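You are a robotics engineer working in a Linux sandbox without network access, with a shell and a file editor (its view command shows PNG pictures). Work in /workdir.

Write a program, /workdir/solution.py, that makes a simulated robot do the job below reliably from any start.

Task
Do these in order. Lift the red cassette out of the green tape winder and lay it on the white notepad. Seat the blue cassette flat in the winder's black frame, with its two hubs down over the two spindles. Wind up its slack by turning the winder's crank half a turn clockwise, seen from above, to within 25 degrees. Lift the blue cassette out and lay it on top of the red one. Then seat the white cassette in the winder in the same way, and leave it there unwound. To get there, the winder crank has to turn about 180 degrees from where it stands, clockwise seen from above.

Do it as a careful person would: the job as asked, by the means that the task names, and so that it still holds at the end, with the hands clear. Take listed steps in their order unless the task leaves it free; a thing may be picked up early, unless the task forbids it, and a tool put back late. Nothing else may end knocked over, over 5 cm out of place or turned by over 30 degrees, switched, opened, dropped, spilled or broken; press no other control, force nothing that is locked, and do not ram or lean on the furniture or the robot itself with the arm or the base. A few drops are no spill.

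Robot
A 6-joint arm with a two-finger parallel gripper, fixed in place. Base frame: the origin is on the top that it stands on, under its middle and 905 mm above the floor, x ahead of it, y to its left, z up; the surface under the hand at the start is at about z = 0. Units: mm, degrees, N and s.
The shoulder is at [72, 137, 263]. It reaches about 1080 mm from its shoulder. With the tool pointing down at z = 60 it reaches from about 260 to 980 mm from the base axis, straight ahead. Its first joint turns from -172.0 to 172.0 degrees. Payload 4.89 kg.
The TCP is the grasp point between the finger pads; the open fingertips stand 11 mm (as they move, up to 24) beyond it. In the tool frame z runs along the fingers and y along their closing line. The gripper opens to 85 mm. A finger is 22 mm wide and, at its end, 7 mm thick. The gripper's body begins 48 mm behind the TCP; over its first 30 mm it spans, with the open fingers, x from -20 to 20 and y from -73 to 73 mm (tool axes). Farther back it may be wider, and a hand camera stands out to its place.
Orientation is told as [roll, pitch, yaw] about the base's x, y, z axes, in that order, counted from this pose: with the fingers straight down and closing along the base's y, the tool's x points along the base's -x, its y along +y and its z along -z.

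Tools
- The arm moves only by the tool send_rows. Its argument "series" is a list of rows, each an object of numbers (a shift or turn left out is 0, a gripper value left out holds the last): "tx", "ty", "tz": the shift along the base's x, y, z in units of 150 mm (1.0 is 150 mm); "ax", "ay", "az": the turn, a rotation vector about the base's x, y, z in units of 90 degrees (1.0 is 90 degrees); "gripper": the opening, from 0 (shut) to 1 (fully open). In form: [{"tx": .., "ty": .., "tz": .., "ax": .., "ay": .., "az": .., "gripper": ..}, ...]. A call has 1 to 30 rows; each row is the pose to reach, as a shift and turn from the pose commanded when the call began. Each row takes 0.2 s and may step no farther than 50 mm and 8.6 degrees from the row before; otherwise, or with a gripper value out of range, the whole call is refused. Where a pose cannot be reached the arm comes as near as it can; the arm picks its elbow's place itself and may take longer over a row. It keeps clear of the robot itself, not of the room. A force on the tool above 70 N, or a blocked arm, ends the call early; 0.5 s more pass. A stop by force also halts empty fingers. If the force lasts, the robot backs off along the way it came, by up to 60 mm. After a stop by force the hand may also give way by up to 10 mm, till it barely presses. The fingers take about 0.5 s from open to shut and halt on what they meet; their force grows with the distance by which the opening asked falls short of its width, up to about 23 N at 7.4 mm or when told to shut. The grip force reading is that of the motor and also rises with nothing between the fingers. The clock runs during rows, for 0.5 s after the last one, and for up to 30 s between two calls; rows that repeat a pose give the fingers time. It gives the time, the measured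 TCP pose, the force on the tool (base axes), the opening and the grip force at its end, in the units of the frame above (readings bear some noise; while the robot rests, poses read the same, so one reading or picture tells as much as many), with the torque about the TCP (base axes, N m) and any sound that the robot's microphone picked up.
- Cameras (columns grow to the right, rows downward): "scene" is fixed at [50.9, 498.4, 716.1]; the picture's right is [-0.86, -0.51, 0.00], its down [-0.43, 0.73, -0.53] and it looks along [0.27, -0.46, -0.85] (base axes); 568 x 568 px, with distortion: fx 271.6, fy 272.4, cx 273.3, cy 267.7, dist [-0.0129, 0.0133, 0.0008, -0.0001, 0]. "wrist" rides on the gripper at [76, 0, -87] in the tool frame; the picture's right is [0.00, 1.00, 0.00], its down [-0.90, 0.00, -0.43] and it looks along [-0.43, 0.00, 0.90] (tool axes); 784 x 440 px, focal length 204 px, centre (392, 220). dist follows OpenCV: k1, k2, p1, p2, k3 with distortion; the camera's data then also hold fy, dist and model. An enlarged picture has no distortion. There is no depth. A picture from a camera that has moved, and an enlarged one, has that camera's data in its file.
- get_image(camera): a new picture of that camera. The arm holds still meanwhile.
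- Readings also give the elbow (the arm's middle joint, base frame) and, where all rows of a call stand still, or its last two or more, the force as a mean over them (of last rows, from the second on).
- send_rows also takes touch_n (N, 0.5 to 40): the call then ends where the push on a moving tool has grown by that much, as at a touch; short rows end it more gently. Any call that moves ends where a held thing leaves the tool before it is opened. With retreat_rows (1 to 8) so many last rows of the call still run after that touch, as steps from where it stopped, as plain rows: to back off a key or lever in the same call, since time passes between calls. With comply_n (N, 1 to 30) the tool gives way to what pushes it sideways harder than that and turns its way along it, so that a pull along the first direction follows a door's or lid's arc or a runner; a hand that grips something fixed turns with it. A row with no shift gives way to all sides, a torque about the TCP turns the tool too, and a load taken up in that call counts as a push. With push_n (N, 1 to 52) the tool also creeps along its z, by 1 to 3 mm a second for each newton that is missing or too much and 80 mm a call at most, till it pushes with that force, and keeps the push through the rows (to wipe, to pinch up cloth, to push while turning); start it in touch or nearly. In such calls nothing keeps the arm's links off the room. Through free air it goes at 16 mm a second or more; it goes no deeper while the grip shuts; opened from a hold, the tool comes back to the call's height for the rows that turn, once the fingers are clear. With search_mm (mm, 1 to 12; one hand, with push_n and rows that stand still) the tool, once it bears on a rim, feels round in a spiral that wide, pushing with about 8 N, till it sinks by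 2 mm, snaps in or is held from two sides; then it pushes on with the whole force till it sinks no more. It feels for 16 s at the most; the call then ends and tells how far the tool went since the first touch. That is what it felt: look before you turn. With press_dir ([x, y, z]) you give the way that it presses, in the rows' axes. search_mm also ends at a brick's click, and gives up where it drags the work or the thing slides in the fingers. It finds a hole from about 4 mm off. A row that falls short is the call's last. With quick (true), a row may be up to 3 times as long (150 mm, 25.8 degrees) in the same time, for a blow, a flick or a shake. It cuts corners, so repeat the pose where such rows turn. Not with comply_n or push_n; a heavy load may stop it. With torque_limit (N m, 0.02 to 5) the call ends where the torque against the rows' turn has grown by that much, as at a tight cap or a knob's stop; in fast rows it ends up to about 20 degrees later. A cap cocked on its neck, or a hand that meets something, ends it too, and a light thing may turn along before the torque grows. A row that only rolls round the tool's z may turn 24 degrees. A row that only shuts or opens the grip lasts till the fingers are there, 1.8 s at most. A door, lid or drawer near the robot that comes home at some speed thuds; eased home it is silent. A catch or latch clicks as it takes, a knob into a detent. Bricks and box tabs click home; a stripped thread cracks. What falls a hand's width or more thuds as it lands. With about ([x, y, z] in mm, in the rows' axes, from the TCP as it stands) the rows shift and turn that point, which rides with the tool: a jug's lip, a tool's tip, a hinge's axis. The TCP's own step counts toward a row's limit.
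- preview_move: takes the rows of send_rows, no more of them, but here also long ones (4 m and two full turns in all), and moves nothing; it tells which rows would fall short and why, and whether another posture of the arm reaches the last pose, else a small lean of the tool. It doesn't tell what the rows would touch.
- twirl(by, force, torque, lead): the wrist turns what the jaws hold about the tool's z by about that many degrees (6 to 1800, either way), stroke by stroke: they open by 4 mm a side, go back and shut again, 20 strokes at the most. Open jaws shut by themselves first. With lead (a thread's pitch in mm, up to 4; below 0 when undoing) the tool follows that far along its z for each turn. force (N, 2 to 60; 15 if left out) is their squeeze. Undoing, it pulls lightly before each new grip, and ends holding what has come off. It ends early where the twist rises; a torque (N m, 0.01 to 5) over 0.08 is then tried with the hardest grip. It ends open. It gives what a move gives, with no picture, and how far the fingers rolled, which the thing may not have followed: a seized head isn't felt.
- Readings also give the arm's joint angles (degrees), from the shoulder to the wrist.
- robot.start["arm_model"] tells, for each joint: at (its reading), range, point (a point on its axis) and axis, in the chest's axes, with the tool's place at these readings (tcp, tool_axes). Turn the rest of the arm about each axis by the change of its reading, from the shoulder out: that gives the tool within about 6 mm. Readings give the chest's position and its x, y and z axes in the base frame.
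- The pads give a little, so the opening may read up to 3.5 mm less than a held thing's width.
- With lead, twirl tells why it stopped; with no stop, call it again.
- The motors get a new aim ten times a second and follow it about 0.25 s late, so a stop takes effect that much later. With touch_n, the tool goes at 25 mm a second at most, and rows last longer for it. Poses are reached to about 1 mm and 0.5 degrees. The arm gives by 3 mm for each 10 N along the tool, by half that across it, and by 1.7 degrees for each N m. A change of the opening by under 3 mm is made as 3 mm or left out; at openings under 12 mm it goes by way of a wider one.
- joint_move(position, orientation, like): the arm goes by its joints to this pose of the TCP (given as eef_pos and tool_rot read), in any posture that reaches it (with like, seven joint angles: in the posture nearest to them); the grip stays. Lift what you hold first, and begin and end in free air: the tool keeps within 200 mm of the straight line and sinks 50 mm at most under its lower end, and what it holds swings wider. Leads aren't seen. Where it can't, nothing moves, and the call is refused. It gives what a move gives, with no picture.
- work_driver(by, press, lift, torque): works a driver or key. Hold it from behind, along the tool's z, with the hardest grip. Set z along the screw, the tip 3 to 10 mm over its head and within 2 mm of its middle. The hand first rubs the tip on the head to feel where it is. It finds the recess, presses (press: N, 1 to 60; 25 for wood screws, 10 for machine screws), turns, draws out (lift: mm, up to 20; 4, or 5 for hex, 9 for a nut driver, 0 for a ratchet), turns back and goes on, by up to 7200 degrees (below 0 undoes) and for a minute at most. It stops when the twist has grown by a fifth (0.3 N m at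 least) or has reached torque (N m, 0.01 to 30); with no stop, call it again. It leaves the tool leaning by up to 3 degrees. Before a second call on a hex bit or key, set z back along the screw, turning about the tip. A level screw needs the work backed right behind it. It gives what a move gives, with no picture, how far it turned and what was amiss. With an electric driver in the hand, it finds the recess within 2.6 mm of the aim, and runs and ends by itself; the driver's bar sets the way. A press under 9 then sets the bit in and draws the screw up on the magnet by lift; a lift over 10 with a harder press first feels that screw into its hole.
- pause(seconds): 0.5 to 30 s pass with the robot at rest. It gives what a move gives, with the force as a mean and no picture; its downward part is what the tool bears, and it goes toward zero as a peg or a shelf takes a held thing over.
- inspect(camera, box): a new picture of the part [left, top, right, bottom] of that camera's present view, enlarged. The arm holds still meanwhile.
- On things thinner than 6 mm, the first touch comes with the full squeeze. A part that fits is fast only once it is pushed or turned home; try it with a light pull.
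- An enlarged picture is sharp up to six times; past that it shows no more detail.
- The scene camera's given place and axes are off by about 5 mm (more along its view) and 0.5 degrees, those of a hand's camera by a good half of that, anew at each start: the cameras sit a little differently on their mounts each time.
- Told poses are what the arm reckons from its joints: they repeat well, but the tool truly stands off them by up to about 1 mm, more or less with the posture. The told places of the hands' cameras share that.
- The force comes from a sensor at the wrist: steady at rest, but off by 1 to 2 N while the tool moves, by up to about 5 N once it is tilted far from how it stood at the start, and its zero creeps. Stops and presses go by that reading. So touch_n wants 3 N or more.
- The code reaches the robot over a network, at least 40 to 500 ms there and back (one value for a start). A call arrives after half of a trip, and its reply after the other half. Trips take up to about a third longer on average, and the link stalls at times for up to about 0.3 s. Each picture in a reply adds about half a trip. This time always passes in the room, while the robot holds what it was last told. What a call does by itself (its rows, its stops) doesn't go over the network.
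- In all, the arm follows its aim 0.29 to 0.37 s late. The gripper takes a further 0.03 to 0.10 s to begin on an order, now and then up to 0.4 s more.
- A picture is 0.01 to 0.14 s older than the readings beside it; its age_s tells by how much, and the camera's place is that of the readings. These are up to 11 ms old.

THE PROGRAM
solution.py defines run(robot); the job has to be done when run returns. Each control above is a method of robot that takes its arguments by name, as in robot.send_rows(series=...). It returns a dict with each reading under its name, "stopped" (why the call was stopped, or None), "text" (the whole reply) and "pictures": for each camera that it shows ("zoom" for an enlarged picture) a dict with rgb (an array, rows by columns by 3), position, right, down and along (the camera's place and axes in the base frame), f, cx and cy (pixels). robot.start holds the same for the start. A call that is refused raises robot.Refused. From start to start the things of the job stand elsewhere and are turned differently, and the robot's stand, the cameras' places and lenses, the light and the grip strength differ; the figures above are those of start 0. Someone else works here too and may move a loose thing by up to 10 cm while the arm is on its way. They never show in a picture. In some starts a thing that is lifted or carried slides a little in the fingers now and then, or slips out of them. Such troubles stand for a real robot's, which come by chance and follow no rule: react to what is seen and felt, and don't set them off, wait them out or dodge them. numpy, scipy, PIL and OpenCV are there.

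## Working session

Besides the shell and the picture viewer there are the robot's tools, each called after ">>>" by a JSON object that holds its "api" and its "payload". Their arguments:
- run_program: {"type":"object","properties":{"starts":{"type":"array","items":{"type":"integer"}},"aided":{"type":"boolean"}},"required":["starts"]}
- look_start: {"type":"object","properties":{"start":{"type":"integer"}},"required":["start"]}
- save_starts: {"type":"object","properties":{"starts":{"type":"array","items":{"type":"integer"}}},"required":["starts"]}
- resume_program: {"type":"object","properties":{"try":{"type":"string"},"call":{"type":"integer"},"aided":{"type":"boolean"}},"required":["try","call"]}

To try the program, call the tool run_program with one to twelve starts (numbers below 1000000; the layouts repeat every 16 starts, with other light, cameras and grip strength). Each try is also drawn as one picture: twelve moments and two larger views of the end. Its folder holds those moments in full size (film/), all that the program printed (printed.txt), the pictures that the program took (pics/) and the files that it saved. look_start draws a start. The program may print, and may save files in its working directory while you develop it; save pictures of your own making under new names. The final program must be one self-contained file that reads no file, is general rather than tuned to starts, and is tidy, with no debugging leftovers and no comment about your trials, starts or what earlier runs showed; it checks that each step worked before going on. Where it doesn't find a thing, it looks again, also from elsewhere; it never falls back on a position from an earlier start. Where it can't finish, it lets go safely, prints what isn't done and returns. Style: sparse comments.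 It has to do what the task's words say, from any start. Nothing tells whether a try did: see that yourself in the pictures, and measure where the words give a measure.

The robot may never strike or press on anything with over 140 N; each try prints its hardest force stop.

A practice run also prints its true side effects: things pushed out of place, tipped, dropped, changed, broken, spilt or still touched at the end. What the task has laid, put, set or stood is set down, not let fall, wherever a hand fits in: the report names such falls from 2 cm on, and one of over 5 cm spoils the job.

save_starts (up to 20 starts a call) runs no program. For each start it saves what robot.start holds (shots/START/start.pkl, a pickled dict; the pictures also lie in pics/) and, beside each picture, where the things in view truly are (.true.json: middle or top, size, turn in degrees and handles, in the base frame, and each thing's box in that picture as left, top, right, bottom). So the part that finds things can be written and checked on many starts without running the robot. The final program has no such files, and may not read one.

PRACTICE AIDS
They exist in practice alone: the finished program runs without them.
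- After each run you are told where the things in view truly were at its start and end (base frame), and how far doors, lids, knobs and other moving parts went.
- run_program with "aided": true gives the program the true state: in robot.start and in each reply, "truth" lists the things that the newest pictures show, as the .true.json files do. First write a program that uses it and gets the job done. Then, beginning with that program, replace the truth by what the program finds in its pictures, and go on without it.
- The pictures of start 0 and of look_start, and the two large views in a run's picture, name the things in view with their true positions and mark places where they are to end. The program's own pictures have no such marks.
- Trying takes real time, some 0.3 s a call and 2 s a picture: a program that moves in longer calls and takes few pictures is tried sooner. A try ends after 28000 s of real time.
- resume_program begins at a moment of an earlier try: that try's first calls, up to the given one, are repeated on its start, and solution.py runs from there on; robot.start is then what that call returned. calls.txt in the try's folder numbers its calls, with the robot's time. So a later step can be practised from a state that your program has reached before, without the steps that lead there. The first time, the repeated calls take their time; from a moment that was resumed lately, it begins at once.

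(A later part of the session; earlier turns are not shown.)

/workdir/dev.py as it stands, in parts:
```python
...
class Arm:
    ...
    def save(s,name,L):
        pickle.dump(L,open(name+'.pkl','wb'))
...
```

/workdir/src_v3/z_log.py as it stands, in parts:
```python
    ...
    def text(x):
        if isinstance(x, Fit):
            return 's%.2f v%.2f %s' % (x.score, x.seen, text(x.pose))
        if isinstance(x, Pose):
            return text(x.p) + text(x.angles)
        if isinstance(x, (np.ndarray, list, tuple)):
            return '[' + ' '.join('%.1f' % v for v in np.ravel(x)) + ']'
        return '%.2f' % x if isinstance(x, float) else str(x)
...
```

```bash
cd /workdir; python3 - <<'EOF'
from PIL import Image, ImageDraw
rows=[('029_start3209',['031','062','064','072']),('029_start3208',['031','128','137','139'])]
import glob
rows=[('029_start3209',['033','062','064','072','075']),('029_start3208',['032','128','137','139','145'])]
W,H=330,260
m=Image.new('RGB',(W*5,H*2))
for r,(run,ids) in enumerate(rows):
    for c,i in enumerate(ids):
        f=glob.glob(f'runs/{run}/pics/{i}_*.png')[0]
        im=Image.open(f).convert('RGB'); im.thumbnail((W,H)); ImageDraw.Draw(im).text((3,3),run[-4:]+' '+i,fill='yellow'); m.paste(im,(c*W,r*H))
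m.save('tmp/setbacks029.png')
EOF
```

```text
(no output)
```

View /workdir/tmp/setbacks029.png

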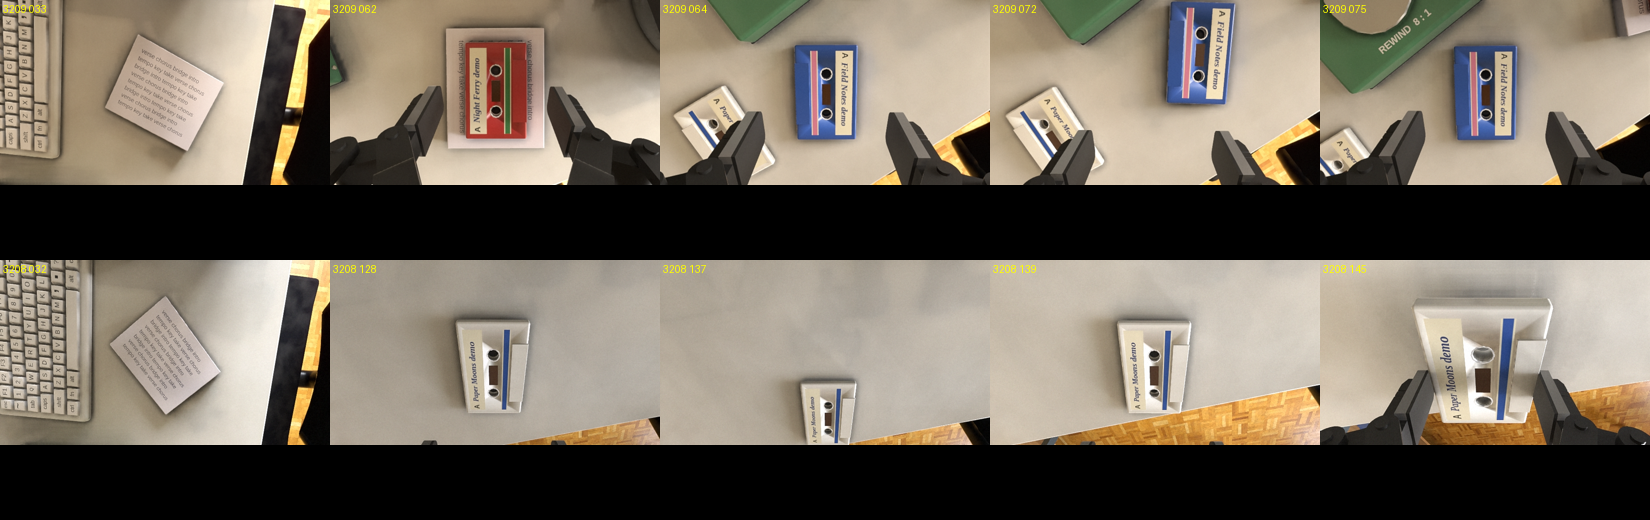

